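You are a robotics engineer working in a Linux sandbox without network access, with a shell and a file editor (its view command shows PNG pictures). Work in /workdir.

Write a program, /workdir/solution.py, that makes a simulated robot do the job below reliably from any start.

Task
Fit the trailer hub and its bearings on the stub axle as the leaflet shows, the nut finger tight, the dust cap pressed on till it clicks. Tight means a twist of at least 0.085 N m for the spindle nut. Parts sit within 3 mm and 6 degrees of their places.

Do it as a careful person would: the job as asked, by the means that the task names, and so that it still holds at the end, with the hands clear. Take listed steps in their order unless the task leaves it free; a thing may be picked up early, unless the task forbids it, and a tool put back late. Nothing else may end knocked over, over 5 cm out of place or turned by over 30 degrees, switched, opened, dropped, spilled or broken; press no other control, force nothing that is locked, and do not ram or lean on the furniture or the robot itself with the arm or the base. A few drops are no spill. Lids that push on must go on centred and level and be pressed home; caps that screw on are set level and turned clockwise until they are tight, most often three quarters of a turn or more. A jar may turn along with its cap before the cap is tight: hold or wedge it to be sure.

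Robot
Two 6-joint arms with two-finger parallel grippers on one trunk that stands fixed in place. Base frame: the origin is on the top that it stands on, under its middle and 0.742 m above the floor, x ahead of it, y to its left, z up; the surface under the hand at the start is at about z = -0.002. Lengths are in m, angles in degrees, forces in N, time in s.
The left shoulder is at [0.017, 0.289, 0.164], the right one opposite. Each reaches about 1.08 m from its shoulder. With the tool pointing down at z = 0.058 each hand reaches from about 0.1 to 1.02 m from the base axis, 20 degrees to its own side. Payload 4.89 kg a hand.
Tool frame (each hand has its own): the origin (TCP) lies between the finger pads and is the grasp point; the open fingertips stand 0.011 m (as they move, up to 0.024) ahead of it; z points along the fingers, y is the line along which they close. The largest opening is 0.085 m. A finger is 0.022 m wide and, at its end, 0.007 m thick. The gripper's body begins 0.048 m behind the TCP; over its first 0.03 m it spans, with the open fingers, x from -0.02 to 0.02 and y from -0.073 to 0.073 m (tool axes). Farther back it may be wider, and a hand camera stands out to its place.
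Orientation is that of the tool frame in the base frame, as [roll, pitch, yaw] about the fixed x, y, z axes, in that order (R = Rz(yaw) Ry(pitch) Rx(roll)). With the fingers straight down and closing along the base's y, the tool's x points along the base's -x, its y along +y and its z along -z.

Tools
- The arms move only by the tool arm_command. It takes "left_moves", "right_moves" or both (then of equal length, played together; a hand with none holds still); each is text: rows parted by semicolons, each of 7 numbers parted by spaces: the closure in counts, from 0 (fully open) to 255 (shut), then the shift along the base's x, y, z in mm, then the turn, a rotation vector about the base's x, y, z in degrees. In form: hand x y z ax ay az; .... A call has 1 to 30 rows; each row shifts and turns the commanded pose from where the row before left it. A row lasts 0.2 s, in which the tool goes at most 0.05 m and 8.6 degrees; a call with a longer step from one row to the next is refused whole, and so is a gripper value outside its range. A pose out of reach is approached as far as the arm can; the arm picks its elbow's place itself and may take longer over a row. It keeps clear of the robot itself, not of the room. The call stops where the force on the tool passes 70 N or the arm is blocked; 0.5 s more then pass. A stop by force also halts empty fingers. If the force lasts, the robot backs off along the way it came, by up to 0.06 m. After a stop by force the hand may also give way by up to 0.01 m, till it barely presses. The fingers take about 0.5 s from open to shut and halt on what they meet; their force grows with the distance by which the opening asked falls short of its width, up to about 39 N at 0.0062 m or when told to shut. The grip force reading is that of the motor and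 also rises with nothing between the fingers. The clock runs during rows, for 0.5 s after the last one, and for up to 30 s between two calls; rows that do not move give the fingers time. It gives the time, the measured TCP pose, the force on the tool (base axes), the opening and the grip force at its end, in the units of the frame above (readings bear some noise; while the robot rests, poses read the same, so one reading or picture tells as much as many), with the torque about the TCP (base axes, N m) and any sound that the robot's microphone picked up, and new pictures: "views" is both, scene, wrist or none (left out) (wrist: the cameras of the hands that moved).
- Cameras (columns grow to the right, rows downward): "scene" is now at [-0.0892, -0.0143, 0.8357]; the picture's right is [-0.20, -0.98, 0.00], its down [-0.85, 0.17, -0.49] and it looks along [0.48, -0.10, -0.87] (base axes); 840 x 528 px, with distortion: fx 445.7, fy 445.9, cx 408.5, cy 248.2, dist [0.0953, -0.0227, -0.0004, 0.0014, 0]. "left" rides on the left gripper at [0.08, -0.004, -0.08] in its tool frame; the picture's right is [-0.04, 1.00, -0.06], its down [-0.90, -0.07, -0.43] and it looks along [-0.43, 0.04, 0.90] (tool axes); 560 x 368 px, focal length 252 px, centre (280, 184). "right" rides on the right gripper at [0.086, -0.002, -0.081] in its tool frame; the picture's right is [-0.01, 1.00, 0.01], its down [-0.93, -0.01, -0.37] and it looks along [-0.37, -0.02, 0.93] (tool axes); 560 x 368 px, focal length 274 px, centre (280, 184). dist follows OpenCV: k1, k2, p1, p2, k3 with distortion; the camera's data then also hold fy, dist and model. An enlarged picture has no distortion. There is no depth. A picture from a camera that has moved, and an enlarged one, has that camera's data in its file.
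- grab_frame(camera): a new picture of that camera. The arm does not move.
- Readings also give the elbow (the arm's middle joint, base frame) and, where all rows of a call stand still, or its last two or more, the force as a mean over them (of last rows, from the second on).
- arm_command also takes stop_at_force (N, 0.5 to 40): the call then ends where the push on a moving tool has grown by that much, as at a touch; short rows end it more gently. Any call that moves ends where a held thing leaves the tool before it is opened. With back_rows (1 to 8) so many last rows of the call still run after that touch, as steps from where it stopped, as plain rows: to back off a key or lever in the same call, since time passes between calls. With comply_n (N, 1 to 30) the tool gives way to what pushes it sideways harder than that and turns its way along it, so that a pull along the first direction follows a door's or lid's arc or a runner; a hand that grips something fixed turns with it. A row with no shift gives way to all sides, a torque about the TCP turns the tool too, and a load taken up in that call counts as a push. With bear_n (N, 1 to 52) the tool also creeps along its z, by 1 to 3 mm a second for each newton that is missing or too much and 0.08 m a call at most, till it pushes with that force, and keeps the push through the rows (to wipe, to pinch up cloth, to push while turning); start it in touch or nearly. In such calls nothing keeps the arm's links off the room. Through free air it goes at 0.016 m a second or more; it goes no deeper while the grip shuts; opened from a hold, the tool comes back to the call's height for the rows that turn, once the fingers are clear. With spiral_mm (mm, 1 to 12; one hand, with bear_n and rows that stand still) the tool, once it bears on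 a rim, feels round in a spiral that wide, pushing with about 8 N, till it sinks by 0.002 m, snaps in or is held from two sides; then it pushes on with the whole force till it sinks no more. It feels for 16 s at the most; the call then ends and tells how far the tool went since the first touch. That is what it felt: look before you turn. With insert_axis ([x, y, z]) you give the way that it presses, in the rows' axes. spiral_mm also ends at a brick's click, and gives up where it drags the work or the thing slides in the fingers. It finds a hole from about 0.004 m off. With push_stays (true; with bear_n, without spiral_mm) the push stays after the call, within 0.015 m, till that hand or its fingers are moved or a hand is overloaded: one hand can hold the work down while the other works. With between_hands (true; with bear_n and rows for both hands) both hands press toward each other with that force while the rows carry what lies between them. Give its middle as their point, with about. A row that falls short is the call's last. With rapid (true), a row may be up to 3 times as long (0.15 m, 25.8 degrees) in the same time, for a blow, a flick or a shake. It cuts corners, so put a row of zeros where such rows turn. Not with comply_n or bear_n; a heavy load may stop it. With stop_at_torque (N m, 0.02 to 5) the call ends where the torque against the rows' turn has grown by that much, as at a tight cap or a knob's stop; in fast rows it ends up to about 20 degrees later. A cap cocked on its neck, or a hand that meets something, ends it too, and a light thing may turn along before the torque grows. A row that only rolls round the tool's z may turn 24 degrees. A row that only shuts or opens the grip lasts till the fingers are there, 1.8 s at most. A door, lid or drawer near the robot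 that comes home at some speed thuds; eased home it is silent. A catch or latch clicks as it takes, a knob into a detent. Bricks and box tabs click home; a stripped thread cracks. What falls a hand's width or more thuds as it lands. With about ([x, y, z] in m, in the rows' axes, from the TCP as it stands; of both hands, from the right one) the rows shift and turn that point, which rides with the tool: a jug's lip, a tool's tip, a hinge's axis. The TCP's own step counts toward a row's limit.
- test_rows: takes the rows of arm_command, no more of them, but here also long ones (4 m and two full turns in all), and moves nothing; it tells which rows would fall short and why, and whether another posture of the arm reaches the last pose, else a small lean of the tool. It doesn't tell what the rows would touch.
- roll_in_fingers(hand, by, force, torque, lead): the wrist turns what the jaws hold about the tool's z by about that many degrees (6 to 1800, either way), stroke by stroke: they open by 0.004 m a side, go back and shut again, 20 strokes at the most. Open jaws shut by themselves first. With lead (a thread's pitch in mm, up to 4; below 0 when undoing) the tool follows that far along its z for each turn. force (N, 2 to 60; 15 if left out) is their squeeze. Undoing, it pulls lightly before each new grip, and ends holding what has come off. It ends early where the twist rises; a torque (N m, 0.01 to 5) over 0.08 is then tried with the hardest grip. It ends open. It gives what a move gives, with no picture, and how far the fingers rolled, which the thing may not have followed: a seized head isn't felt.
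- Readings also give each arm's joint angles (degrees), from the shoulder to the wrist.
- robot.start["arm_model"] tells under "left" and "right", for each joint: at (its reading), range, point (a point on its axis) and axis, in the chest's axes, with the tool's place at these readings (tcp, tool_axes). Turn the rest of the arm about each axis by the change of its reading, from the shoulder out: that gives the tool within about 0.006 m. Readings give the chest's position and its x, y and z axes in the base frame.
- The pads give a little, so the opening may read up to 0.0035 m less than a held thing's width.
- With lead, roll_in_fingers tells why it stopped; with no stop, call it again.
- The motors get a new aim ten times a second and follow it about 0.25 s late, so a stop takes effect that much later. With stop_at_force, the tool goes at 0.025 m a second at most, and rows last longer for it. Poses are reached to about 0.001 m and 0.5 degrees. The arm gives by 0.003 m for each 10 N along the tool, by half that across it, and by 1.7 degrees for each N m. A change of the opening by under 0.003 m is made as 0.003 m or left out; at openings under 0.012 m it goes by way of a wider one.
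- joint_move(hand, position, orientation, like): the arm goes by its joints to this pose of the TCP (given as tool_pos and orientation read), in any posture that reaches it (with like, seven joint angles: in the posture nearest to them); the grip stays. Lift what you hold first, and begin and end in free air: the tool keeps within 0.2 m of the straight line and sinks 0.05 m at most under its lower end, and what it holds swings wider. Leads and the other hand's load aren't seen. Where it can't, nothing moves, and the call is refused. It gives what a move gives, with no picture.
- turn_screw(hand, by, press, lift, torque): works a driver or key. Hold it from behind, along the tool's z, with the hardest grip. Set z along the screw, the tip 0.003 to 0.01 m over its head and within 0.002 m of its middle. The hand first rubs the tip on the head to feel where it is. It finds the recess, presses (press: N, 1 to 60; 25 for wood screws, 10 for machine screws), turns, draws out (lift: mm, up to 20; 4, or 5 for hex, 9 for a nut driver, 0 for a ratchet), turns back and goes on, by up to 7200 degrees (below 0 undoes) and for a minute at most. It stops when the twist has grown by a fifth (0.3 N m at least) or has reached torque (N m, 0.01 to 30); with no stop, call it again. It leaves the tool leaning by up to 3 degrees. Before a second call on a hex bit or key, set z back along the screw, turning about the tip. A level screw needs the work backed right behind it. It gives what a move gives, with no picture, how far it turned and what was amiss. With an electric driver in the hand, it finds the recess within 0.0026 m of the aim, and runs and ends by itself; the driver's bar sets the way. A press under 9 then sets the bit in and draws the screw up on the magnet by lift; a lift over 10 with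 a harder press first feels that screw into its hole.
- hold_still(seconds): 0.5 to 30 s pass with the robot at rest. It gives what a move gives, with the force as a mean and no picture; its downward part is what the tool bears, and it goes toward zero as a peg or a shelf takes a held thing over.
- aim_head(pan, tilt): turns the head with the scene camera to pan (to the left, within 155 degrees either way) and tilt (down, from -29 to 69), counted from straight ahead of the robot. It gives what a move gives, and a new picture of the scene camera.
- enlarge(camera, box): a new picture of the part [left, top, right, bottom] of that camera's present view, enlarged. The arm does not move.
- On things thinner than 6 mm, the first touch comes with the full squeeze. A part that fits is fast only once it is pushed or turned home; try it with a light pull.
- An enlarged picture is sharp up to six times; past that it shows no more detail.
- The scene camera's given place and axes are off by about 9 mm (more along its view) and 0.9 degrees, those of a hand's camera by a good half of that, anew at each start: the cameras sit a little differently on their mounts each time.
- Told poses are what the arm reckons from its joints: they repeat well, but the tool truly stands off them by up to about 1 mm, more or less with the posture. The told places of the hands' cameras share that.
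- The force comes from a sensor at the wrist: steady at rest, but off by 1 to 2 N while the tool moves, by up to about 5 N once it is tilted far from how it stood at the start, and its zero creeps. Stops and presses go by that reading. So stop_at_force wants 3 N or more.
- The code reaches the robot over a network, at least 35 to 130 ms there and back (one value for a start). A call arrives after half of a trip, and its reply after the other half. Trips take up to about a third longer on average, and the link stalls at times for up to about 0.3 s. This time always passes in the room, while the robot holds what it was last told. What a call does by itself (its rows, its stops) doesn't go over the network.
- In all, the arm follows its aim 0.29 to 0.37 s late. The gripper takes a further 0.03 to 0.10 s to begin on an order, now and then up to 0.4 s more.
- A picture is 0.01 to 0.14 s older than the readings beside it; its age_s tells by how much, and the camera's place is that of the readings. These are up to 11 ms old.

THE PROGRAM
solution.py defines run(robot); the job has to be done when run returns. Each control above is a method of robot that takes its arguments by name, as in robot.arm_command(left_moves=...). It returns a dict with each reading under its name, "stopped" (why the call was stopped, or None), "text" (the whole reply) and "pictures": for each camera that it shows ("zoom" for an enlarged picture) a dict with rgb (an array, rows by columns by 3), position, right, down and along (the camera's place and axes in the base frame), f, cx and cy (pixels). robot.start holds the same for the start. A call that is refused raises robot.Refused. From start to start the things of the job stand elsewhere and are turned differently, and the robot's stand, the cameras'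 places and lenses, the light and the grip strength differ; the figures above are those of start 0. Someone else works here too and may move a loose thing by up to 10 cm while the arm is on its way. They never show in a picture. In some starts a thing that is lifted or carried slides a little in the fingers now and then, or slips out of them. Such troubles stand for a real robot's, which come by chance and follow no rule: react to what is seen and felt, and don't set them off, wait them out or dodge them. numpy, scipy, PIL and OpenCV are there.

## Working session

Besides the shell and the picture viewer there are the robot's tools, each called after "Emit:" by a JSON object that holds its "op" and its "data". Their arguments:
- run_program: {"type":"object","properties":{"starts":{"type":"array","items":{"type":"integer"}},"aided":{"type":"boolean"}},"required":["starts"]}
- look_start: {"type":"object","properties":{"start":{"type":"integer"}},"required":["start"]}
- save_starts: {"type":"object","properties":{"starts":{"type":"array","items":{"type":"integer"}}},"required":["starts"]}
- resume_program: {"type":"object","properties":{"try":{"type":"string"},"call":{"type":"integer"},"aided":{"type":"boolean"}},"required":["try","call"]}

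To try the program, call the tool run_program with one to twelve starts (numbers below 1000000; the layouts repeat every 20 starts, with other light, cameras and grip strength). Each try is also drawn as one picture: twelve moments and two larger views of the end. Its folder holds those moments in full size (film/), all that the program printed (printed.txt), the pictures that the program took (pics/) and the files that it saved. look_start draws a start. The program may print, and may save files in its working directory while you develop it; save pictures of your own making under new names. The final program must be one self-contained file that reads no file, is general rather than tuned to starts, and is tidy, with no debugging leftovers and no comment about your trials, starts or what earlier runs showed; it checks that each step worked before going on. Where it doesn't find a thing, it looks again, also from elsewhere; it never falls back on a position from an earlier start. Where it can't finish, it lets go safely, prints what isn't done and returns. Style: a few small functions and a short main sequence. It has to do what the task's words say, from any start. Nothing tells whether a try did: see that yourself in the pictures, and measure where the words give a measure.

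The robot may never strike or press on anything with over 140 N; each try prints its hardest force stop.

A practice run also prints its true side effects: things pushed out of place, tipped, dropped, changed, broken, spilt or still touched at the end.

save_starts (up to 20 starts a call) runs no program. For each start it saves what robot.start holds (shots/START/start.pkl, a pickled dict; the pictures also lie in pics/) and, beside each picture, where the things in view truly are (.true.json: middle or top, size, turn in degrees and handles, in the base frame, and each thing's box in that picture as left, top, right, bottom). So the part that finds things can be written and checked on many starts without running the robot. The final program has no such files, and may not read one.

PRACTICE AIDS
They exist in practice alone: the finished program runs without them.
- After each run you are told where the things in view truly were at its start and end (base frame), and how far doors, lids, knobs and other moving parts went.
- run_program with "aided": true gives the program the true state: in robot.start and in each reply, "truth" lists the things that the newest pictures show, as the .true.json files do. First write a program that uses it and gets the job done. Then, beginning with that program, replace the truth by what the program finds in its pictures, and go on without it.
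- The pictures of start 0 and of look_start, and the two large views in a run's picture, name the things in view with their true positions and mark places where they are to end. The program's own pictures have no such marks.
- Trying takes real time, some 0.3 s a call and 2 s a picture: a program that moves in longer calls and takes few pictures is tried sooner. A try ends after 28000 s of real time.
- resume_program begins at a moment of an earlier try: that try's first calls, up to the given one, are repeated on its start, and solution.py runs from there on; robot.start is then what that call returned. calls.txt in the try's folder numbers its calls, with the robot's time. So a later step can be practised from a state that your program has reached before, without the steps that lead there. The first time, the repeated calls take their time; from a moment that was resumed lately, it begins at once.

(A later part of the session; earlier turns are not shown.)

```bash
cd /workdir/dev; cat src/*.py > ../solution.py; sed -n 1,480p ../solution.py
```

```text
"""Fits a trailer hub on its stub axle: large bearing, hub, small bearing, washer, nut, retainer, cap.

Things are found by fitting the edges of their shapes to enlarged pictures. The stub axle serves as
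the target against which the cameras' mounts are corrected, and gives the size of the whole kit.
"""
from collections import namedtuple
from functools import lru_cache
from operator import itemgetter

import cv2
import numpy as np
from numpy.lib.stride_tricks import sliding_window_view
from scipy import ndimage
from scipy.optimize import least_squares
from scipy.spatial.transform import Rotation

MM = 0.001
UP = np.array([0.0, 0.0, 1.0])
first = itemgetter(0)


class Trouble(Exception):
    """A step did not work; it may be tried again."""


# ---------------------------------------------------------------- geometry

def turn(vector):
    """Rotation matrix of a rotation vector in degrees."""
    return Rotation.from_rotvec(np.array(vector, float), degrees=True).as_matrix()


def turn_of(matrix):
    return Rotation.from_matrix(matrix).as_rotvec(degrees=True)


def lean_of(axis):
    """Rotation vector that tips the vertical onto axis."""
    side = np.cross(UP, axis) + [1e-12, 0, 0]
    return side / norm(side) * np.degrees(np.arctan2(norm(side), axis[2]))


def norm(vectors):
    return np.linalg.norm(vectors, axis=-1)


def unit(vectors):
    return vectors / (norm(vectors)[..., None] + 1e-12)


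def wrap(angle, period=360):
    return (angle + period / 2) % period - period / 2


def circle(radius, z=0.0, count=48, start=0.0):
    angles = np.radians(start + np.arange(count) * 360 / count)
    return np.column_stack([radius * np.cos(angles), radius * np.sin(angles), np.full(count, z)])


class Pose:
    """A position p with axes R."""

    def __init__(self, p=(0, 0, 0), R=np.eye(3)):
        self.p, self.R = np.array(p, float), R

    def __matmul__(self, other):
        return Pose(self.place(other.p), self.R @ other.R)

    def place(self, points):
        return np.asarray(points) @ self.R.T + self.p

    def inverse(self):
        return Pose(-self.p @ self.R, self.R.T)

    def shifted(self, by):
        return Pose(self.p + by, self.R)

    def at_height(self, z):
        return Pose([*self.p[:2], z], self.R)

    @property
    def axis(self):
        return self.R[:, 2]

    @property
    def tilt(self):
        return norm(lean_of(self.axis))

    @property
    def yaw(self):
        level = turn(-lean_of(self.axis)) @ self.R
        return np.degrees(np.arctan2(level[1, 0], level[0, 0]))


OVER = Pose(R=np.diag([-1.0, 1.0, -1.0]))


def upright(p, yaw=0.0, lean=(0, 0, 0)):
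    return Pose(p, turn(lean) @ turn(UP * yaw))


def downward(p, yaw=0.0, lean=(0, 0, 0)):
    """Tool pose with the fingers pointing down."""
    return upright(p, yaw, lean) @ OVER


# ---------------------------------------------------------------- shapes

# Half sections as (radius, height) in mm at nominal size, the way up in which they are fitted.
SECTIONS = {
    "large bearing": [(13.7, 1.2), (14.9, 0), (21.2, 0), (23.25, 0.7), (20.25, 15.5), (18.25, 16), (14.9, 16),
                      (13.7, 14.7)],
    "hub": [(24, 0), (28, 0), (28, 13), (61.9, 13), (61.9, 20), (61.1, 21.1), (27.9, 21), (27.8, 47.6), (23.3, 48),
            (22.45, 56), (20.1, 56), (17.55, 45.2), (14.65, 45.1), (14.65, 16)],
    "small bearing": [(9.7, 1.2), (10.9, 0), (15.2, 0), (17.15, 0.4), (20.2, 15.4), (18.2, 16), (10.9, 16),
                      (9.7, 14.7)],
    "washer": [(9.75, 0.5), (18.45, 0), (18.45, 4), (10.4, 4), (9.7, 3.2)],
    "nut": [(9.25, 0), (13.5, 0), (13.5, 13), (9.25, 13)],
    "retainer": [(16.9, 0), (17.8, 0), (17.8, 8.7), (16.95, 10.6), (9.65, 10.6), (10.2, 8.9), (15.9, 8.9),
                 (15.9, 1.2)],
    "cap": [(0, 1.6), (23.8, 1.6), (24.5, 0), (26.85, 0), (26.85, 2.55), (25.5, 4.25), (24.5, 43.45), (0, 46)],
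    "axle": [(0, 12), (41.8, 12), (41.8, 20), (17, 22), (17, 37), (23.4, 37), (23.4, 42.7), (20, 44), (17, 45),
             (13.45, 45), (13.45, 62), (9.45, 88), (9, 131), (6.85, 135), (0, 135)],
}
SYMMETRY = {"nut": 60, "hub": 90}
MOST_TILT = {"hub": 45, "washer": 45, "nut": 90}
STUD = [(6, 21), (6, 41.8), (4.8, 43)]
CROWN_HEIGHT = 16 * MM
AXLE_HEIGHT = 135 * MM
PLATE_SIZE = np.array([148, 148, 12]) * MM
AXLE_BOLTS = np.vstack([circle(90.4, 16.8, 4, 45), circle(33, 27.6, 4, 45)]) * MM


def edge_loops(name):
    """The closed edges of a thing at nominal size, as rings of points."""
    loops = [circle(r, z, start=3.75) * MM for r, z in SECTIONS[name] if r > 0]
    if name == "nut":
        for loop in loops[1:3]:
            loop[:, :2] /= np.cos(np.radians(wrap(33.75 + 7.5 * np.arange(48), 60)))[:, None]
    if name == "hub":
        loops += [(stud + circle(r, z, 16)) * MM for stud in circle(50, 0, 4, 45) for r, z in STUD]
    if name == "axle":
        loops += [bolt + circle(4.9 * MM, count=12) for bolt in AXLE_BOLTS]
        rim = circle(1, 1, 160, 1)
        rim[:, :2] /= 2 * abs(rim[:, :2]).max(1, keepdims=True)
        loops.append(rim * PLATE_SIZE)
    return loops


class Shape:
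    """A turned or hexagonal body, with sample points along its edges."""

    CELL = 0.25 * MM

    def __init__(self, name, scale=1.0):
        self.name, self.scale = name, scale
        section = np.array(SECTIONS[name]) * MM * scale
        self.radius = section[:, 0].max()
        self.height = CROWN_HEIGHT * scale if name == "retainer" else section[:, 1].max()
        self.loops = [loop * scale for loop in edge_loops(name)]
        self.points = np.vstack(self.loops)
        self.tangents = np.vstack([np.roll(loop, -1, 0) - np.roll(loop, 1, 0) for loop in self.loops])
        self.flanks = np.array([(r + dr / dz * up, z + up, dr / dz)
                                for (r, z), (dr, dz) in zip(section, np.diff(section, axis=0)) if dz > 2 * abs(dr)
                                for up in np.arange(1.2 * MM, dz - MM, 1.6 * MM)])
        corners = np.round(section / self.CELL).astype(np.int32) + [0, 2]
        solid = cv2.fillPoly(np.zeros(corners.max(0)[::-1] + 3, np.uint8), [corners], 1)
        self.solid = cv2.erode(solid, np.ones((3, 3), np.uint8)).astype(bool)
        self.probe_steps = np.geomspace(0.8 * MM, self.height + self.radius, 24)

    def middle(self, pose):
        return pose.place(UP * self.height / 2)

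    def lowest(self, pose):
        return pose.place(self.points)[:, 2].min()

    def posed(self, middle, R):
        return Pose(middle - R[:, 2] * self.height / 2, R)

    def flank_lines(self, eye):
        """Points and directions of the nut's corners, or of the lines where round flanks turn away from eye."""
        r, z, slope = self.flanks.T
        if self.name == "nut":
            r, angles = r / np.cos(np.pi / 6), np.outer(np.arange(6) * np.pi / 3, np.ones(len(r)))
        else:
            grazing = np.arccos(np.clip((r + slope * (eye[2] - z)) / (np.hypot(*eye[:2]) + 1e-9), -1, 1))
            angles = np.arctan2(eye[1], eye[0]) + np.outer([-1, 1], grazing)
        outward = np.dstack([np.cos(angles), np.sin(angles), 0 * angles])
        return np.vstack(outward * r[:, None] + np.outer(z, UP)), np.vstack(outward * slope[:, None] + UP)

    def edges(self, eye, every):
        """Points and directions of the edges that can be seen from eye, all in the body's own frame."""
        points, tangents = self.flank_lines(eye)
        points, tangents = np.vstack([self.points, points])[::every], np.vstack([self.tangents, tangents])[::every]
        rays, tangents = unit(eye - points), unit(tangents)
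        x, y, z = points.T[..., None] + rays.T[..., None] * self.probe_steps
        rows = np.clip(z / self.CELL + 2.5, 0, len(self.solid) - 1).astype(int)
        columns = np.minimum(np.sqrt(x * x + y * y) / self.CELL + 0.5, self.solid.shape[1] - 1).astype(int)
        seen = ~self.solid[rows, columns].any(1) & (abs((rays * tangents).sum(1)) < 0.96)
        return points[seen], tangents[seen]


# ---------------------------------------------------------------- pictures

BORDER = 100
FAINT, SEEN, SURE = 0.22, 0.28, 0.4  # shares of a shape's edges that have to be found in a picture


def correction(values):
    """Pose from a shift in mm and a turn in degrees."""
    return Pose(values[:3] * MM, turn(values[3:6]))


class View:
    """A picture together with the pose of its camera."""

    def __init__(self, picture, fix=Pose()):
        self.rgb, self.f = picture["rgb"], picture["f"]
        self.centre = np.array([picture["cx"], picture["cy"]]) - 0.5
        self.size = np.array(self.rgb.shape[1::-1])
        self.told = Pose(picture["position"], np.column_stack([picture[k] for k in ("right", "down", "along")]))
        self.pose = self.told @ fix
        self.hidden = lambda points: np.zeros(len(points), bool)
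        self.earlier = None

    def project(self, points, pose=None):
        local = (pose or self.pose).inverse().place(points)
        return local[..., :2] / np.maximum(local[..., 2:], 1e-3) * self.f + self.centre

    def on_plane(self, pixel, z):
        ray = self.pose.R @ [*(pixel - self.centre), self.f]
        return self.pose.p + ray * (z - self.pose.p[2]) / ray[2]

    def pixel_size(self, point):
        return max((point - self.pose.p) @ self.pose.axis, 0.02) / self.f

    def shows(self, pixels):
        return np.all((pixels > 2) & (pixels < self.size - 3), axis=-1)

    def colours(self, points):
        return sample(self.smooth, self.project(points)) ** 2

    @property
    @lru_cache(maxsize=3)
    def smooth(self):
        return cv2.GaussianBlur(np.sqrt(self.rgb.astype(np.float32)), (0, 0), 1.0)

    @property
    @lru_cache(maxsize=2)
    def slopes(self):
        return slopes(self.smooth)

    @lru_cache(maxsize=12)
    def response(self, shrink):
        """Per direction (eight in a half turn), how clearly the shrunken picture has an edge there."""
        across, down, grain = slopes(shrunk(self.smooth, shrink))
        xx, xy, yy = (np.einsum("ijk,ijk->ij", *pair) for pair in ((across, across), (across, down), (down, down)))
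        gain = 255 / (xx + yy + (5 * grain) ** 2)
        straight, diagonal = (xx - yy) * gain, 2 * xy * gain
        maps = [np.uint8(np.maximum(straight * cos + diagonal * sin, 0)) for cos, sin, _ in circle(1, count=8).tolist()]
        return np.pad(maps, ((0, 0), (BORDER, BORDER), (BORDER, BORDER)))

    def outline(self, shape, pose, every=1):
        """The edge points that nothing hides, their pixels and their normals in the picture."""
        own, tangents = shape.edges(pose.inverse().place(self.pose.p), every)
        points = pose.place(own)
        pixels = self.project(points)
        along = unit(self.project(pose.place(own + 0.1 * MM * tangents)) - pixels)
        seen = ~self.hidden(points)
        return points[seen], pixels[seen], along[seen, ::-1] * [1, -1]


def sample(image, pixels):
    grid = np.asarray(pixels, np.float32)
    flat = grid.reshape(-1, grid.shape[-2], 2)
    values = cv2.remap(image, flat, None, cv2.INTER_LINEAR, borderMode=cv2.BORDER_CONSTANT)
    return values.reshape(grid.shape[:-1] + image.shape[2:])


def shrunk(image, times):
    return cv2.resize(image, None, fx=1 / times, fy=1 / times, interpolation=cv2.INTER_AREA)


def slopes(image):
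    """Colour gradients across and down, and their usual size where there is no edge."""
    across, down = cv2.Sobel(image, -1, 1, 0) / 8, cv2.Sobel(image, -1, 0, 1) / 8
    grain = np.percentile(np.sqrt((across[::3, ::3] ** 2 + down[::3, ::3] ** 2).sum(2)), 40)
    return across, down, max(grain, 0.012)


def nearest_edges(view, pixels, normals, spread):
    """For each pixel, the distance along its normal to the edges near it, and how sure that is."""
    steps = np.arange(-np.ceil(2.5 * spread) - 1, np.ceil(2.5 * spread) + 2)
    lines = pixels[:, None] + normals[:, None] * steps[:, None]
    across, down, grain = view.slopes
    gx, gy = sample(across, lines), sample(down, lines)
    nx, ny = normals[:, None, :1], normals[:, None, 1:]
    strength, askew = norm(gx * nx + gy * ny), norm(gx * ny - gy * nx)[:, 1:-1]
    before, peak, after = strength[:, :-2], strength[:, 1:-1], strength[:, 2:]
    offsets = steps[1:-1] + np.clip(0.5 * (after - before) / np.maximum(2 * peak - before - after, 1e-6), -1, 1)
    weights = (peak >= before) * (peak > after) * peak ** 2 / (peak ** 2 + (3 * askew) ** 2 + (3 * grain) ** 2)
    weights = weights ** 2 * np.exp(-0.5 * (offsets / spread) ** 2)
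    return (weights * offsets).sum(1) / (weights.sum(1) + 1e-9), weights.max(1) * view.shows(pixels)


def share_found(found, pixels, normals):
    """How much of an outline is found, judged by its worst pair of opposite sides."""
    outward = normals * np.sign(((pixels - pixels.mean(0)) * normals).sum(1, keepdims=True))
    weights = np.maximum(circle(1, count=8)[:, :2] @ outward.T, 1e-3).astype(np.float32) ** 2
    sides = np.tensordot(weights / weights.sum(1, keepdims=True), found, 1)
    return np.sqrt((sides[:4] * sides[4:]).min(0))


def fit_pose(shape, pose, view, rise=5.0, tip=5.0):
    """Draws pose onto the edges in the view. Returns the share of its edges that were found, and the pose.

    rise (mm) and tip (degrees) say how readily the height and the tilt give way.
    """
    stiffness = np.diag(1 / np.array([5 * MM, 5 * MM, rise * MM, *np.radians([tip, tip, 5])]) ** 2)
    score = 0.0
    for spread in np.multiply([1.6, 1.2, 0.9, 0.7, 0.5, 0.4, 0.3, 0.25, 0.25], MM):
        middle = shape.middle(pose)
        points, pixels, normals = view.outline(shape, pose)
        if len(points) < 12:
            return 0.0, pose
        width = max(spread / view.pixel_size(middle), 0.9)
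        offsets, sure = nearest_edges(view, pixels, normals, width)
        local = view.pose.inverse().place(points)
        gain = np.column_stack([normals, -(normals * local[:, :2]).sum(1) / local[:, 2]])
        gain = gain * view.f / local[:, 2:] @ view.pose.R.T
        jacobian = np.hstack([gain, np.cross(points - middle, gain)])
        weighted = jacobian.T * sure / width ** 2
        step = np.linalg.solve(stiffness + weighted @ jacobian, weighted @ offsets)
        pose = shape.posed(middle + step[:3], turn(np.degrees(step[3:])) @ pose.R)
        score = float(share_found(sure, pixels, normals))
    return score, pose


def best_spin(shape, pose, view):
    """Turns the nut or the hub about its axis to where its corners or studs suit the picture best."""

    def edges_found(spun):
        _, pixels, normals = view.outline(shape, spun)
        return nearest_edges(view, pixels, normals, 1.5)[1].mean() if len(pixels) else 0

    half = SYMMETRY[shape.name] / 2
    return max((pose @ Pose(R=turn(UP * spin)) for spin in np.arange(-half, half, 1.5)), key=edges_found)


def slide(shape, pose, view, reach, grain=0.8 * MM):
    """Slides pose level, by up to reach, to where its outline suits the picture best: (score, pose)."""
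    middle = shape.middle(pose)
    shrink = max(1, round(grain / view.pixel_size(middle)))
    span = min(int(reach / view.pixel_size(middle) / shrink) + 1, BORDER // 2 - 1)
    windows = sliding_window_view(view.response(shrink), (2 * span + 1, 2 * span + 1), axis=(1, 2))
    _, pixels, normals = view.outline(shape, pose, every=len(shape.points) // 200 + 1)
    if len(pixels) < 12:
        return 0.0, pose
    corners = np.clip((pixels + 0.5) // shrink + BORDER - span, 0, np.array(windows.shape[2:0:-1]) - 1).astype(int)
    directions = np.round(np.arctan2(normals[:, 1], normals[:, 0]) * 8 / np.pi).astype(int) % 8
    _, best, _, at = cv2.minMaxLoc(share_found(windows[directions, corners[:, 1], corners[:, 0]], pixels, normals))
    target = view.on_plane(view.project(middle) + (np.array(at) - span) * shrink, middle[2])
    return best, pose.shifted(target - middle)


def best_fit(shape, guesses, view, reach, keep=15, rise=5.0):
    """Slides every guess over the view and fits the most promising ones: (score, pose).

    The first guess has the expected tilt; another tilt has to fit clearly better to be believed.
    """
    slid = [slide(shape, guess, view, reach) for guess in guesses]
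    expected = fit_pose(shape, slid[0][1], view, rise, tip=0.001)
    best = max((fit_pose(shape, pose, view, rise) for _, pose in sorted(slid, key=first)[-keep:]), key=first)
    if shape.name in SYMMETRY and best[0] > 0.15:
        expected = fit_pose(shape, best_spin(shape, expected[1], view), view, rise, tip=0.001)
        best = fit_pose(shape, best_spin(shape, best[1], view), view, rise)
    margin = 1.25 if best[1].axis @ expected[1].axis > 0 else 1
    return best if best[0] > margin * expected[0] else expected


class Camera:
    """Takes enlarged pictures. fix is the correction of its mount; carrier() the pose of what it rides on."""

    def __init__(self, robot, name, carrier=Pose):
        self.robot, self.name, self.carrier, self.fix = robot, name, carrier, Pose()
        self.whole = View(robot.grab_frame(camera=name)["pictures"][name])
        self.mount = carrier().inverse() @ self.whole.told

    def look(self, point=None, radius=None):
        """A picture of what lies within radius of point, or of the whole field of view."""
        size = self.whole.size
        half = middle = size / 2
        if point is not None:
            self.whole.pose = self.carrier() @ self.mount @ self.fix
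            half = size * np.clip(radius / self.whole.pixel_size(point) / size[1], 1 / 12, 1 / 2)
            middle = np.clip(self.whole.project(point), half, size - half)
        box = np.round([*(middle - half), *(middle + half)]).astype(int).tolist()
        return View(self.robot.enlarge(camera=self.name, box=box)["pictures"]["zoom"], self.fix)


# ---------------------------------------------------------------- arms

OPENING = 85.3 * MM
PARK_HEIGHT = 0.34


def fingertip(width):
    """How far the fingertips stand ahead of the TCP at an opening; they swing on links."""
    return np.sqrt((57.5 * MM) ** 2 - (width / 2 - 5.7 * MM) ** 2) - 33 * MM


def finger_points(width):
    return [(x * MM, side * (width / 2 + y * MM), fingertip(width) - back * MM)
            for side in (-1, 1) for x in np.linspace(-11, 11, 5) for back in range(0, 61, 10)
            for y in np.linspace(0, 7 + 0.42 * back, 3 + back // 15)]


def hand_points(width):
    """Points on the fingers, the gripper's body, its camera and the wrist, in the tool frame."""
    body = [(x, y, -0.048) for x in np.linspace(-0.02, 0.02, 5) for y in np.linspace(-1, 1, 15) * (width / 2 + 0.032)]
    camera = [(x, y, -0.062) for x in np.linspace(0.06, 0.11, 5) for y in np.linspace(-0.045, 0.045, 8)]
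    wrist = [circle(0.045, -back, 24) for back in np.arange(0.078, 0.2, 0.012)]
    return np.vstack([finger_points(width), body, camera, *wrist, circle(0.065, -0.22, 24)])


class Arm:
    """One arm. aim is the pose last commanded, pose the one last measured, held that of its load in the tool frame."""

    def __init__(self, robot, side, reading):
        self.robot, self.side, self.closure = robot, side, 0
        self.held, self.axle, self.clicked = None, None, False
        self.inward = 1 if side == "right" else -1
        model = reading["arm_model"][side]
        self.base = (np.array(model["point"][0]) + reading["chest position"]) * [1, 1, 0]
        self.wrist_offset = norm(np.subtract(model["point"][5], model["point"][4]))
        self.note(reading)
        self.aim = self.pose
        self.camera = Camera(robot, side, lambda: self.pose)

    def note(self, reply):
        def read(name):
            return np.array(reply[f"{self.side}_{name}"])

        self.pose = Pose(read("tool_pos"), Rotation.from_euler("xyz", read("orientation"), degrees=True).as_matrix())
        self.force, self.torque, self.width = read("force"), read("ft_torque"), float(read("width"))
        self.clicked |= "heard: snap" in reply["text"]
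        return reply

    def heading(self, point):
        """Direction of the forearm with the tool at point: the middle of the wrist's range of yaw."""
        x, y, _ = point - self.base
        aside = np.arcsin(min(1, self.wrist_offset / np.hypot(x, y)))
        return np.degrees(np.arctan2(y, x) - self.inward * aside)

    def path(self, start, end, step=0.04, swing=False):
        """Poses one row apart, on a straight line or swinging round the arm's base."""
        ends = []
        for pose in (start, end):
            x, y, z = pose.p - self.base
            heading = self.heading(pose.p)
            ends.append([*pose.p, np.hypot(x, y), np.degrees(np.arctan2(y, x)),
                         heading + wrap((pose @ OVER).yaw - heading), *lean_of(-pose.axis)])
        change = np.subtract(ends[1], ends[0])
        arc = np.radians(change[4]) * max(ends[0][3], ends[1][3])
        length = norm([arc, change[2], change[3]] if swing else change[:3])
        count = int(max(length / step, (abs(change[5]) + norm(change[6:])) / 8)) + 1
        return [downward(self.base + turn(UP * v[4]) @ [v[3], 0, v[2]] if swing else v[:3], v[5], v[6:])
                for v in np.linspace(*ends, count + 1)[1:]]

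    def rows(self, poses):
        steps = [[*(b.p - a.p) / MM, *turn_of(b.R @ a.R.T)] for a, b in zip([self.aim, *poses], poses)]
        text = "; ".join(f"{self.closure} " + " ".join(f"{v:.4f}" for v in step) for step in steps)
        return {f"{self.side}_moves": text}

    def can_follow(self, poses):
        """Whether the arm gets through these poses, swinging from one to the next."""
        way = []
        for start, end in zip([self.aim, *poses], poses):
            way += self.path(start, end, swing=True)[::-6][::-1]
        return "fall short" not in self.robot.test_rows(**self.rows(way))["text"]
```

```bash
cd /workdir; sed -n 481,930p solution.py
```

```text
    def follow(self, poses, **options):
        """Plays poses as rows. Returns whether a touch that was asked for ended them."""
        for start in range(0, len(poses), 30):
            batch = poses[start:start + 30]
            reply = self.note(self.robot.arm_command(**self.rows(batch), **options))
            stopped = "the arm does not reach there" if "out of reach" in reply["text"] else reply["stopped"]
            self.aim = self.pose if stopped else batch[-1]
            if stopped and "as much as was asked" in stopped:
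                return True
            if stopped and "left the tool" in stopped and not self.held:
                return False
            if stopped:
                raise Trouble(stopped)
        return False

    def error(self, goal):
        return max(norm(self.pose.p - goal.p), norm(turn_of(self.pose.R @ goal.R.T)) * MM)

    def move(self, *poses, step=0.04, swing=False):
        """Goes through free air by way of these poses, and makes sure that it has arrived."""
        goal = poses[-1]
        way = [row for start, end in zip([self.aim, *poses], poses) for row in self.path(start, end, step, swing)]
        for _ in range(3):
            self.follow(way + [goal] * 3)
            if self.error(goal) < 1.1 * MM:
                return
            if max(self.force[2], norm(self.force[:2])) > 8:
                raise Trouble("the hand has met something")
            self.aim = self.pose
            way = self.path(self.aim, goal, 0.01)
        if self.error(goal) > 3 * MM:
            raise Trouble(f"the {self.side} arm does not get there")

    def feel(self, end, force=4, step=1.5 * MM):
        """Goes slowly toward end until it touches something. Returns whether it did."""
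        way = unit(end.p - self.aim.p)
        touched = self.follow(self.path(self.aim, end, step), stop_at_force=force)
        if touched:
            self.aim = end.shifted(way * ((self.pose.p - end.p) @ way))
        return touched

    def travel(self, goal, relief, load=np.empty((0, 3)), lowest=0.0):
        """Swings over to goal, no higher than the hand and its load need to pass over the height map."""
        way = [self.aim, *self.path(self.aim, goal, 0.025, swing=True)]
        points, grown = np.vstack([hand_points(self.width), load]), cv2.dilate(relief, np.ones((13, 13), np.uint8))
        wanting = [(height_at(grown, pose.place(points)) - pose.place(points)[:, 2]).max() + pose.p[2] for pose in way]
        heights = np.maximum(ndimage.maximum_filter1d(wanting, 3) + 0.018, lowest)
        heights[[0, -1]] = np.maximum(heights[[0, -1]], [self.aim.p[2], goal.p[2]])
        heights = np.minimum(np.maximum.accumulate(heights), np.maximum.accumulate(heights[::-1])[::-1])
        self.move(*(pose.at_height(z) for pose, z in zip(way, heights)), step=0.03)
        if heights[-1] > goal.p[2]:
            if self.feel(goal, force=10, step=4 * MM):
                raise Trouble("the hand has met something")
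            self.move(goal)

    def jaws(self, width):
        closure = int(np.clip(round(255 * (1 - width / OPENING)), 0, 255))
        if closure != self.closure:
            self.closure = closure
            self.follow([self.aim] * 3)

    def look(self, point=None, radius=None):
        """A picture by the hand's camera that knows what the fingers hide."""
        view, tool, width = self.camera.look(point, radius), self.pose.inverse(), self.width

        def hidden(points):
            x, y, z = np.linspace(tool.place(points), tool.place(view.pose.p), 16).T
            return ((abs(x) < 12 * MM) & (abs(y) > width / 2 - 0.5 * MM) & (z < fingertip(width) + MM)).any(1)

        view.hidden = hidden
        return view

    def park(self):
        """Swings the arm round behind its base, out of the way of the other arm and of the head's view."""
        spot = self.base + turn(UP * -138 * self.inward) @ [0.5, 0, PARK_HEIGHT]
        if norm(self.pose.p - spot) > 0.02:
            outward = (self.aim.p - self.base) * [1, 1, 0]
            drawn_in = self.aim.shifted(unit(outward) * min(0.65 - norm(outward), 0))
            self.move(drawn_in.at_height(max(self.aim.p[2], PARK_HEIGHT)))
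            self.move(downward(spot, self.heading(spot)), swing=True)


# ---------------------------------------------------------------- the bench

MAP_CELL = 2 * MM
MAP_CORNER = np.array([-0.14, -0.62])
MAP_POINTS = MAP_CORNER + np.moveaxis(np.mgrid[:480, :700], 0, -1) * MAP_CELL


def from_above(view, z):
    """The picture laid out on the map at height z, in units of the bench's own colour."""
    colours = view.colours(np.dstack([MAP_POINTS, np.full(MAP_POINTS.shape[:2], z)]))
    return colours / np.median(colours[90:330, 130:530], axis=(0, 1))


def patches(mask, trim):
    """The connected patches of a mask that survive trimming by so many cells."""
    filled = ndimage.binary_fill_holes(mask).astype(np.uint8)
    labels, count = ndimage.label(cv2.morphologyEx(filled, cv2.MORPH_OPEN, np.ones((trim, trim), np.uint8)))
    return [labels == k + 1 for k in range(count)]


def rectangle(patch):
    """Middle, sides and yaw (within 45 degrees) of the smallest rectangle round a patch."""
    middle, sides, yaw = cv2.minAreaRect((MAP_POINTS[patch] / MM).astype(np.float32))
    sides = sides if abs(wrap(yaw, 180)) <= 45 else sides[::-1]
    return np.array(middle) * MM, np.array(sides) * MM, wrap(yaw, 90)


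def blue_plates(view):
    """Rough poses of the blue squares with something in their middle, the likeliest first."""
    red, green, blue = np.moveaxis(from_above(view, PLATE_SIZE[2]), -1, 0)
    mask = blue > 0.6 * (red + green) + 0.15
    boxes = [rectangle(patch) for patch in patches(mask, 3)]
    boxes.sort(key=lambda box: norm(box[1] - PLATE_SIZE[:2]))
    return [upright([*middle, 0], yaw) for middle, sides, yaw in boxes
            if min(sides) > 0.1 and mask[norm(MAP_POINTS - middle) < 0.04].mean() < 0.8]


# ---------------------------------------------------------------- the axle as a target for the cameras

AXLE_MARKS = np.vstack([AXLE_BOLTS, UP * AXLE_HEIGHT])
SIGHTINGS = [(0, 0, (0, 0, -0.19)), (90, 0, (0, 0, -0.07)), (30, 25, (-0.02, 0.05, -0.07)),
             (-30, -20, (0.03, -0.05, -0.07)), (-75, 0, (0, 0, -0.07)), (0, 0, (0, 0, -0.06))]
MARK_RADII = np.array([3.7] * 4 + [4.5] * 4 + [6.7]) * MM


def bright_spot(view, rim):
    """Pixel at the middle of the bright face expected inside the points rim; NaN if it is not there."""
    outline = view.project(rim)
    if not view.shows(outline).all():
        return np.full(2, np.nan)
    area = max(cv2.contourArea(outline.astype(np.float32)), 9)
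    span = int(1.5 * np.sqrt(area))
    grid = np.round(outline.mean(0)) + np.moveaxis(np.mgrid[-span:span + 1, -span:span + 1], 0, -1)
    light = sample(view.smooth, grid)[..., :2].mean(2) ** 2
    core = norm(grid - outline.mean(0)) < 0.3 * np.sqrt(area)
    face, ground = np.percentile(light[core], 70), np.median(light)
    labels, _ = ndimage.label(light > 0.6 * face + 0.4 * ground)
    spot = labels == np.bincount(labels[core], labels[core] > 0).argmax()
    if face < 1.15 * ground or not 0.78 < spot.sum() / area < 1.3 or not view.shows(grid[spot]).all():
        return np.full(2, np.nan)
    return grid[spot].mean(0)


def axle_marks(view, guess):
    """Pixels of the bolt heads and of the tip of the bare axle."""
    shape = Shape("axle")
    guesses = [Pose(view.pose.p + (guess.p - view.pose.p) * far, guess.R @ turn(UP * yaw))
               for far in np.arange(0.82, 1.19, 0.03) for yaw in (-3, 0, 3)]
    for _ in range(2):
        guesses = [slide(shape, pose, view, 0.09, grain=2 * MM)[1] for pose in guesses]
    score, pose = best_fit(shape, guesses, view, 0.02)
    marks = np.array([bright_spot(view, pose.place(mark + circle(r))) for mark, r in zip(AXLE_MARKS, MARK_RADII)])
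    return marks if score > 0.2 and np.isfinite(marks[:, 0]).sum() >= 4 else marks * np.nan


def adjust(views, marks, axle, scale=None, tip_height=np.nan):
    """Solves for the camera's correction and, unless the scale is given, for the axle's pose and size."""

    def unpack(x):
        return correction(x), upright(axle.p + x[6:9] * MM, axle.yaw + x[9]), (scale or 1) + x[10] / 100

    def misfit(x):
        fix, pose, size = unpack(x)
        points = pose.place(AXLE_MARKS * size)
        errors = np.ravel([(view.project(points, view.told @ fix) - seen) * view.pixel_size(axle.p) / (0.2 * MM)
                           for view, seen in zip(views, marks)])
        errors = np.append(errors, (points[-1, 2] - tip_height) / (0.1 * MM))
        return np.concatenate([errors[np.isfinite(errors)], x[:3] / 8, x[3:6] / 0.8, x[6:] / (1e-3 if scale else 1e3)])

    if np.isfinite(marks).any(axis=(1, 2)).mean() < 0.6:
        raise Trouble("the stub axle was not recognised")
    solution = least_squares(misfit, np.zeros(11))
    solution = least_squares(misfit, solution.x, loss="soft_l1")
    if np.median(abs(solution.fun)) > 2.5:
        raise Trouble("the views of the stub axle do not agree")
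    return unpack(solution.x)


def touch_down(arm, width, start, end, step=MM):
    """Lowers the fingertips round the axle from height start toward end. Returns where they touch."""
    arm.jaws(width)
    arm.move(over_axle(arm, start + fingertip(width)))
    arm.feel(over_axle(arm, end + fingertip(width)), step=step)
    arm.follow([arm.aim.shifted(-UP * 1.5 * MM)] * 3)
    return fingertip_height(arm)


def over_axle(arm, height):
    return downward(arm.axle.place(UP * height), arm.heading(arm.axle.p))


def fingertip_height(arm):
    return arm.pose.p[2] - fingertip(arm.width) - arm.axle.p[2]


def calibrate(arm, rough):
    """Looks at the axle from several sides and touches its tip. Returns the kit's scale."""
    arm.axle, views = rough, []
    arm.move(over_axle(arm, PARK_HEIGHT), swing=True)
    for yaw, pitch, offset in SIGHTINGS:
        pose = over_axle(arm, AXLE_HEIGHT) @ Pose(R=turn(UP * yaw) @ turn([0, pitch, 0])) @ Pose(offset)
        if arm.can_follow([pose]):
            arm.move(pose, swing=True)
            views.append(arm.camera.look(rough.p + UP * 0.02, 0.125))
    marks = [axle_marks(view, rough) for view in views]
    _, arm.axle, scale = adjust(views, marks, rough)
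    tip = arm.axle.p[2] + touch_down(arm, 0, AXLE_HEIGHT * scale + 8 * MM, AXLE_HEIGHT * scale - 8 * MM)
    arm.move(arm.aim.shifted(UP * 0.05))
    arm.jaws(OPENING)
    arm.camera.fix, arm.axle, scale = adjust(views, marks, rough, tip_height=tip)
    return scale


# ---------------------------------------------------------------- finding the parts

def white_box(white, size, yaws):
    """Where a rectangle of this size best covers a white area and leaves its surroundings free."""
    cells = np.moveaxis(np.mgrid[-130:131, -130:131], 0, -1) * MAP_CELL
    fits = []
    for yaw in yaws:
        beyond = (abs(cells @ turn(UP * yaw)[:2, :2]) - np.divide(size, 2)).max(2)
        inside, border = beyond < 0, (beyond >= 0) & (beyond < 12 * MM)
        match = cv2.filter2D(white, -1, inside / inside.sum() - border / border.sum(), borderType=cv2.BORDER_REPLICATE)
        fits.append((match.max(), yaw, *MAP_POINTS.reshape(-1, 2)[match.argmax()]))
    _, yaw, x, y = max(fits)
    return upright([x, y, 0], yaw)


def slab(near, far, half_width, z):
    return np.array([[near, -half_width, z], [far, -half_width, z], [far, half_width, z], [near, half_width, z]])


def map_cells(points):
    cells = np.round((points[..., :2] - MAP_CORNER) / MAP_CELL).astype(np.int32)
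    return np.clip(cells, 0, np.array(MAP_POINTS.shape[:2], np.int32) - 1)


def height_at(relief, points):
    cells = map_cells(points)
    return relief[cells[..., 0], cells[..., 1]]


def raised(relief, loops):
    """The height map with everything inside each loop raised to that loop's height."""
    tops = np.full_like(relief, -1)
    for loop in sorted(loops, key=lambda points: points[:, 2].max()):
        cv2.fillConvexPoly(tops, cv2.convexHull(map_cells(loop)[:, ::-1].copy()), float(loop[:, 2].max()))
    return np.maximum(relief, tops)


def round_spots(view):
    """Pixels round which edges run in all directions."""
    size = view.pixel_size(view.on_plane(view.size / 2, 0))
    shrink = max(1, round(0.8 * MM / size))
    blur, maps = 12 * MM / size / shrink, view.response(shrink)[:, BORDER:-BORDER, BORDER:-BORDER]
    density = np.sort([cv2.GaussianBlur(edges, (0, 0), blur) for edges in maps], axis=0)[:4].mean(0)
    peaks = (density == ndimage.maximum_filter(density, int(2 * blur) + 1)) & (density > 1.3 * np.median(density))
    return (np.argwhere(peaks)[:, ::-1] + 0.5) * shrink - 0.5


def changed_spots(view):
    """Pixels, some 2 cm apart, at which the picture differs from an earlier one of the same place."""
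    ratio = cv2.GaussianBlur(np.log((view.smooth + 1) / ((view.earlier or view).smooth + 1)), (0, 0), 2)
    changed = norm(ratio - np.median(ratio, axis=(0, 1))) > 0.08
    pitch = round(0.02 / view.pixel_size(view.on_plane(view.size / 2, 0)))
    return (np.argwhere(shrunk(changed.astype(np.float32), pitch) > 0.3)[:, ::-1] + 0.5) * pitch - 0.5


def distinct_spots(views, spots_of):
    """The spots of all views as (view, pixel), each from the view that has it nearest its middle."""
    spots = [(view, pixel) for view in views for pixel in spots_of(view)]
    kept, places = [], np.empty((0, 3))
    for view, pixel in sorted(spots, key=lambda spot: abs(spot[1] / spot[0].size - 0.5).max()):
        place = view.on_plane(pixel, 0)
        if all(norm(places - place) > 0.012):
            kept.append((view, pixel))
            places = np.vstack([places, place])
    return kept


def attitudes(name, tilts):
    """Ways for a part to lie: leaning by each of the tilts to each side, and turned where that shows."""
    apart = {0: 360, 78: 20, 90: 6 if name == "cap" else 20, 102: 20, 180: 360}
    return [turn(UP * side) @ turn([0, tilt, 0]) @ turn(UP * spin)
            for tilt in tilts if tilt <= MOST_TILT.get(name, 180)
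            for side in range(0, 360, apart.get(tilt, 45)) for spin in ((0, 20, 40) if name == "nut" else [0])]


def credibility(shape, pose, view, score):
    """A find counts for more where the earlier picture shows nothing like it; else for less if it is toppled."""
    if view.earlier and fit_pose(shape, pose, view.earlier, rise=0.3)[0] < 0.6 * score:
        return 1.3
    return 1 if pose.tilt < 45 else 0.75


def colours_suit(shape, pose, view):
    """The retainer is brass, as is a toppled bearing's cage, and the washer is about as dark as the bench."""
    if "bearing" in shape.name and pose.tilt > 45:
        return True
    points, middle = view.outline(shape, pose)[0], shape.middle(pose)
    grey = np.percentile(view.rgb[::8, ::8], 35, axis=(0, 1)) + 1
    colours = view.colours(np.vstack([middle + (points - middle) * inward for inward in (0.85, 0.95)])) / grey
    brass = np.percentile(colours @ [0.5, 0.5, -1] / (colours.sum(1) + 0.5), 67) > 0.1
    face = shape.height * (pose.axis @ (view.pose.p - middle) > 0)
    dark = np.median(view.colours(pose.place(circle(0.76 * shape.radius, face))) / grey) < 1.7
    return brass == (shape.name == "retainer") and (dark or shape.name != "washer")


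TILTS = (0, 12, 24, 78, 90, 102, 156, 168, 180)
TRAY_SIZE = (0.166, 0.206)
POST = np.array([-0.04, 0.06, 0])


class Bench:
    """What stands where: the fixed things as a height map, and the parts' poses as last seen.

    missing names the parts that a search has overlooked; letdowns are places where a hand went for one in vain.
    """

    def __init__(self, view, axle, scale):
        self.axle, self.scale, self.z = axle, scale, axle.p[2]
        self.shapes = {name: Shape(name, scale) for name in SECTIONS}
        self.poses, self.missing, self.letdowns = {"axle": axle}, set(), []
        white = ndimage.binary_fill_holes(from_above(view, self.z + 4 * MM).min(2) > 1.5).astype(np.float32)
        tray = white_box(white, TRAY_SIZE, [axle.yaw]).at_height(self.z)
        white[MAP_POINTS[..., 0] < axle.p[0] + 0.1] = 0
        self.leaflet = white_box(white, (0.12, 0.42), range(-20, 21, 2)).at_height(self.z) @ Pose([-0.06, 0, 0])
        loops = [tray.place(slab(-0.083, 0.083, 0.103, 8 * MM)), tray.place(POST + circle(12 * MM, 28 * MM))]
        loops += [self.leaflet.place(slab(z / 2 - 0.005, 0.2, 0.23, z)) for z in np.arange(0.01, 0.31, 0.01)]
        self.ground = raised(np.full(MAP_POINTS.shape[:2], self.z, np.float32), loops)

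    def relief(self, without=()):
        return raised(self.ground, [pose.place(loop) for name, pose in self.poses.items() if name not in without
                                    for loop in self.shapes[name].loops])

    def free_spots(self, radius):
        """Points on the bare bench with nothing within radius of them."""
        size = int(2 * radius / MAP_CELL)
        grown = cv2.dilate(self.relief(), np.ones((size, size), np.uint8))
        spots = np.array([[x, y, self.z] for x in np.arange(0.15, 0.55, 0.04) for y in np.arange(-0.3, 0.34, 0.04)])
        return spots[height_at(grown, spots) < self.z + MM]

    def is_work_area(self, point, radius):
        x, y, _ = self.leaflet.inverse().place(point)
        return norm(point - self.axle.p) < radius and (x < 0 or abs(y) > 0.21 + 0.3 * x)

    def resting(self, shape, R, view, pixel, relief):
        """The pose with attitude R whose middle is seen at pixel and that rests on what lies there."""
        ray = np.linspace(view.on_plane(pixel, self.z + 0.1), view.on_plane(pixel, self.z), 51)
        undersides = ray[:, 2] + shape.lowest(shape.posed(np.zeros(3), R))
        return shape.posed(ray[np.argmax(undersides <= height_at(relief, ray))], R)

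    def recognise(self, name, view, pixel, reach, relief, tilts=TILTS, **options):
        """The best fit of a part, lying any way up, near pixel: (score, pose)."""
        shape = self.shapes[name]
        guesses = [self.resting(shape, R, view, pixel, relief) for R in attitudes(name, tilts)]
        return best_fit(shape, guesses, view, reach, **options)

    def confirm(self, shape, view):
        """The pose of a part in a close view; None if it fits poorly, or much worse than another of its size."""
        rough = self.poses[shape.name]
        pixel, support = view.project(shape.middle(rough)), np.full_like(self.ground, max(shape.lowest(rough), self.z))
        fits = {other.name: self.recognise(other.name, view, pixel, 0.015, support)
                for other in self.shapes.values() if abs(other.radius - shape.radius) < 6 * MM}
        score, pose = fits[shape.name]
        return pose if score > max(FAINT, 0.75 * max(fits.values(), key=first)[0]) else None

    def sightings(self, name, spots, tilts, relief):
        """Fits (score, pose) of a part at the few places that promise most."""
        shape, lies = self.shapes[name], attitudes(name, tilts[::2])
        hits, places = [], [self.axle.p]
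        for view, pixel in spots:
            guesses = (self.resting(shape, R, view, pixel, relief) for R in lies)
            reach = 0.012 + shape.radius / 3
            hits.append((*max((slide(shape, guess, view, reach, 1.5 * MM) for guess in guesses), key=first), view))
        for _, rough, view in sorted(hits, key=first, reverse=True):
            middle = shape.middle(rough)
            if len(places) <= 12 + len(tilts) and norm((middle - places)[:, :2]).min() > 4 * MM:
                places.append(middle)
                score, pose = self.recognise(name, view, view.project(middle), 0.008, relief, tilts,
                                             keep=len(tilts) - 1, rise=0.3)
                if score > SEEN and colours_suit(shape, pose, view):
                    yield score * credibility(shape, pose, view, score), pose

    def survey(self, names, views):
        """The best (score, pose) of each named part. The first one is sought hardest where something has changed."""
        relief, finds = self.relief(without=names), []
        for spots_of, radius in ((round_spots, 0.5), (changed_spots, 0.6)):
            spots = [(view, pixel) for view, pixel in distinct_spots(views, spots_of)
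                     if self.is_work_area(view.on_plane(pixel, 0.02), radius)]
            for name in names:
                hardest = name in self.missing or (spots_of is changed_spots and name == names[0])
                for score, pose in self.sightings(name, spots, TILTS if hardest else TILTS[:3], relief):
                    letdowns = sum(norm(pose.p - place) < 0.022 for place in self.letdowns if name == names[0])
                    finds.append((score * 0.65 ** letdowns, name, pose))
        found, taken = {}, [self.axle.p]
        for score, name, pose in sorted(finds, key=first, reverse=True):
            middle = self.shapes[name].middle(pose)
            if name not in found and norm((middle - taken)[:, :2]).min() > 0.022:
                found[name] = score, pose
                taken.append(middle)
        return found


# ---------------------------------------------------------------- choosing grips

# In the leaflet's order, in mm at nominal size. grip: width across the fingers; tips: how far above its
# underside the fingertips go; entered: height of its underside once it is well on; seat: that height
# when it is home; top and span: height of the face that the fingertips then press on, and their opening.
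Step = namedtuple("Step", "grip tips entered seat top span")
STEPS = {
    "large bearing": Step(46, 2.5, 70, 45, 61.3, 31),
    "hub": Step(56, 25, 56, 46.8, 102.8, 38),
    "small bearing": Step(40.5, 3, 108, 92, 108, 23),
    "washer": Step(37, 1, 124, 108, 112, 23),
    "nut": Step(27, 2.5, 126, 112.5, 125.5, 22),
    "retainer": Step(36, 2, 120, 116.3, 127.2, 26),
    "cap": Step(52, 12, 104, 95, 141.2, 0),
}
PUSH_FITS = ("large bearing", "hub", "small bearing", "cap")
NUT_TORQUE = 0.12
NUT_PITCH = 1.5
FINGER_LENGTH = 71 * MM
FINGER_GAP = 11 * MM
HOVER = 0.06
CLEAR_HEIGHT = 0.19
TRAVEL_HEIGHT = 0.25


def step_of(shape):
    """The figures for a part at its real size. The fingers press no lower than leaves the palm on the axle."""
    step = Step(*np.multiply(STEPS[shape.name], MM * shape.scale))
    return step._replace(top=max(step.top, AXLE_HEIGHT * shape.scale - FINGER_LENGTH))


def backed(pose, distance=HOVER):
    return pose.shifted(-pose.axis * distance)


def pitched(pose, angle):
    """The tool pose turned about the line along which the fingers close; a positive angle lifts the camera."""
    return pose @ Pose(R=turn([0, angle, 0]))


def grips(shape, pose):
    """The tool poses in which the fingers close across a part that lies the right way up."""
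    step = step_of(shape)
```

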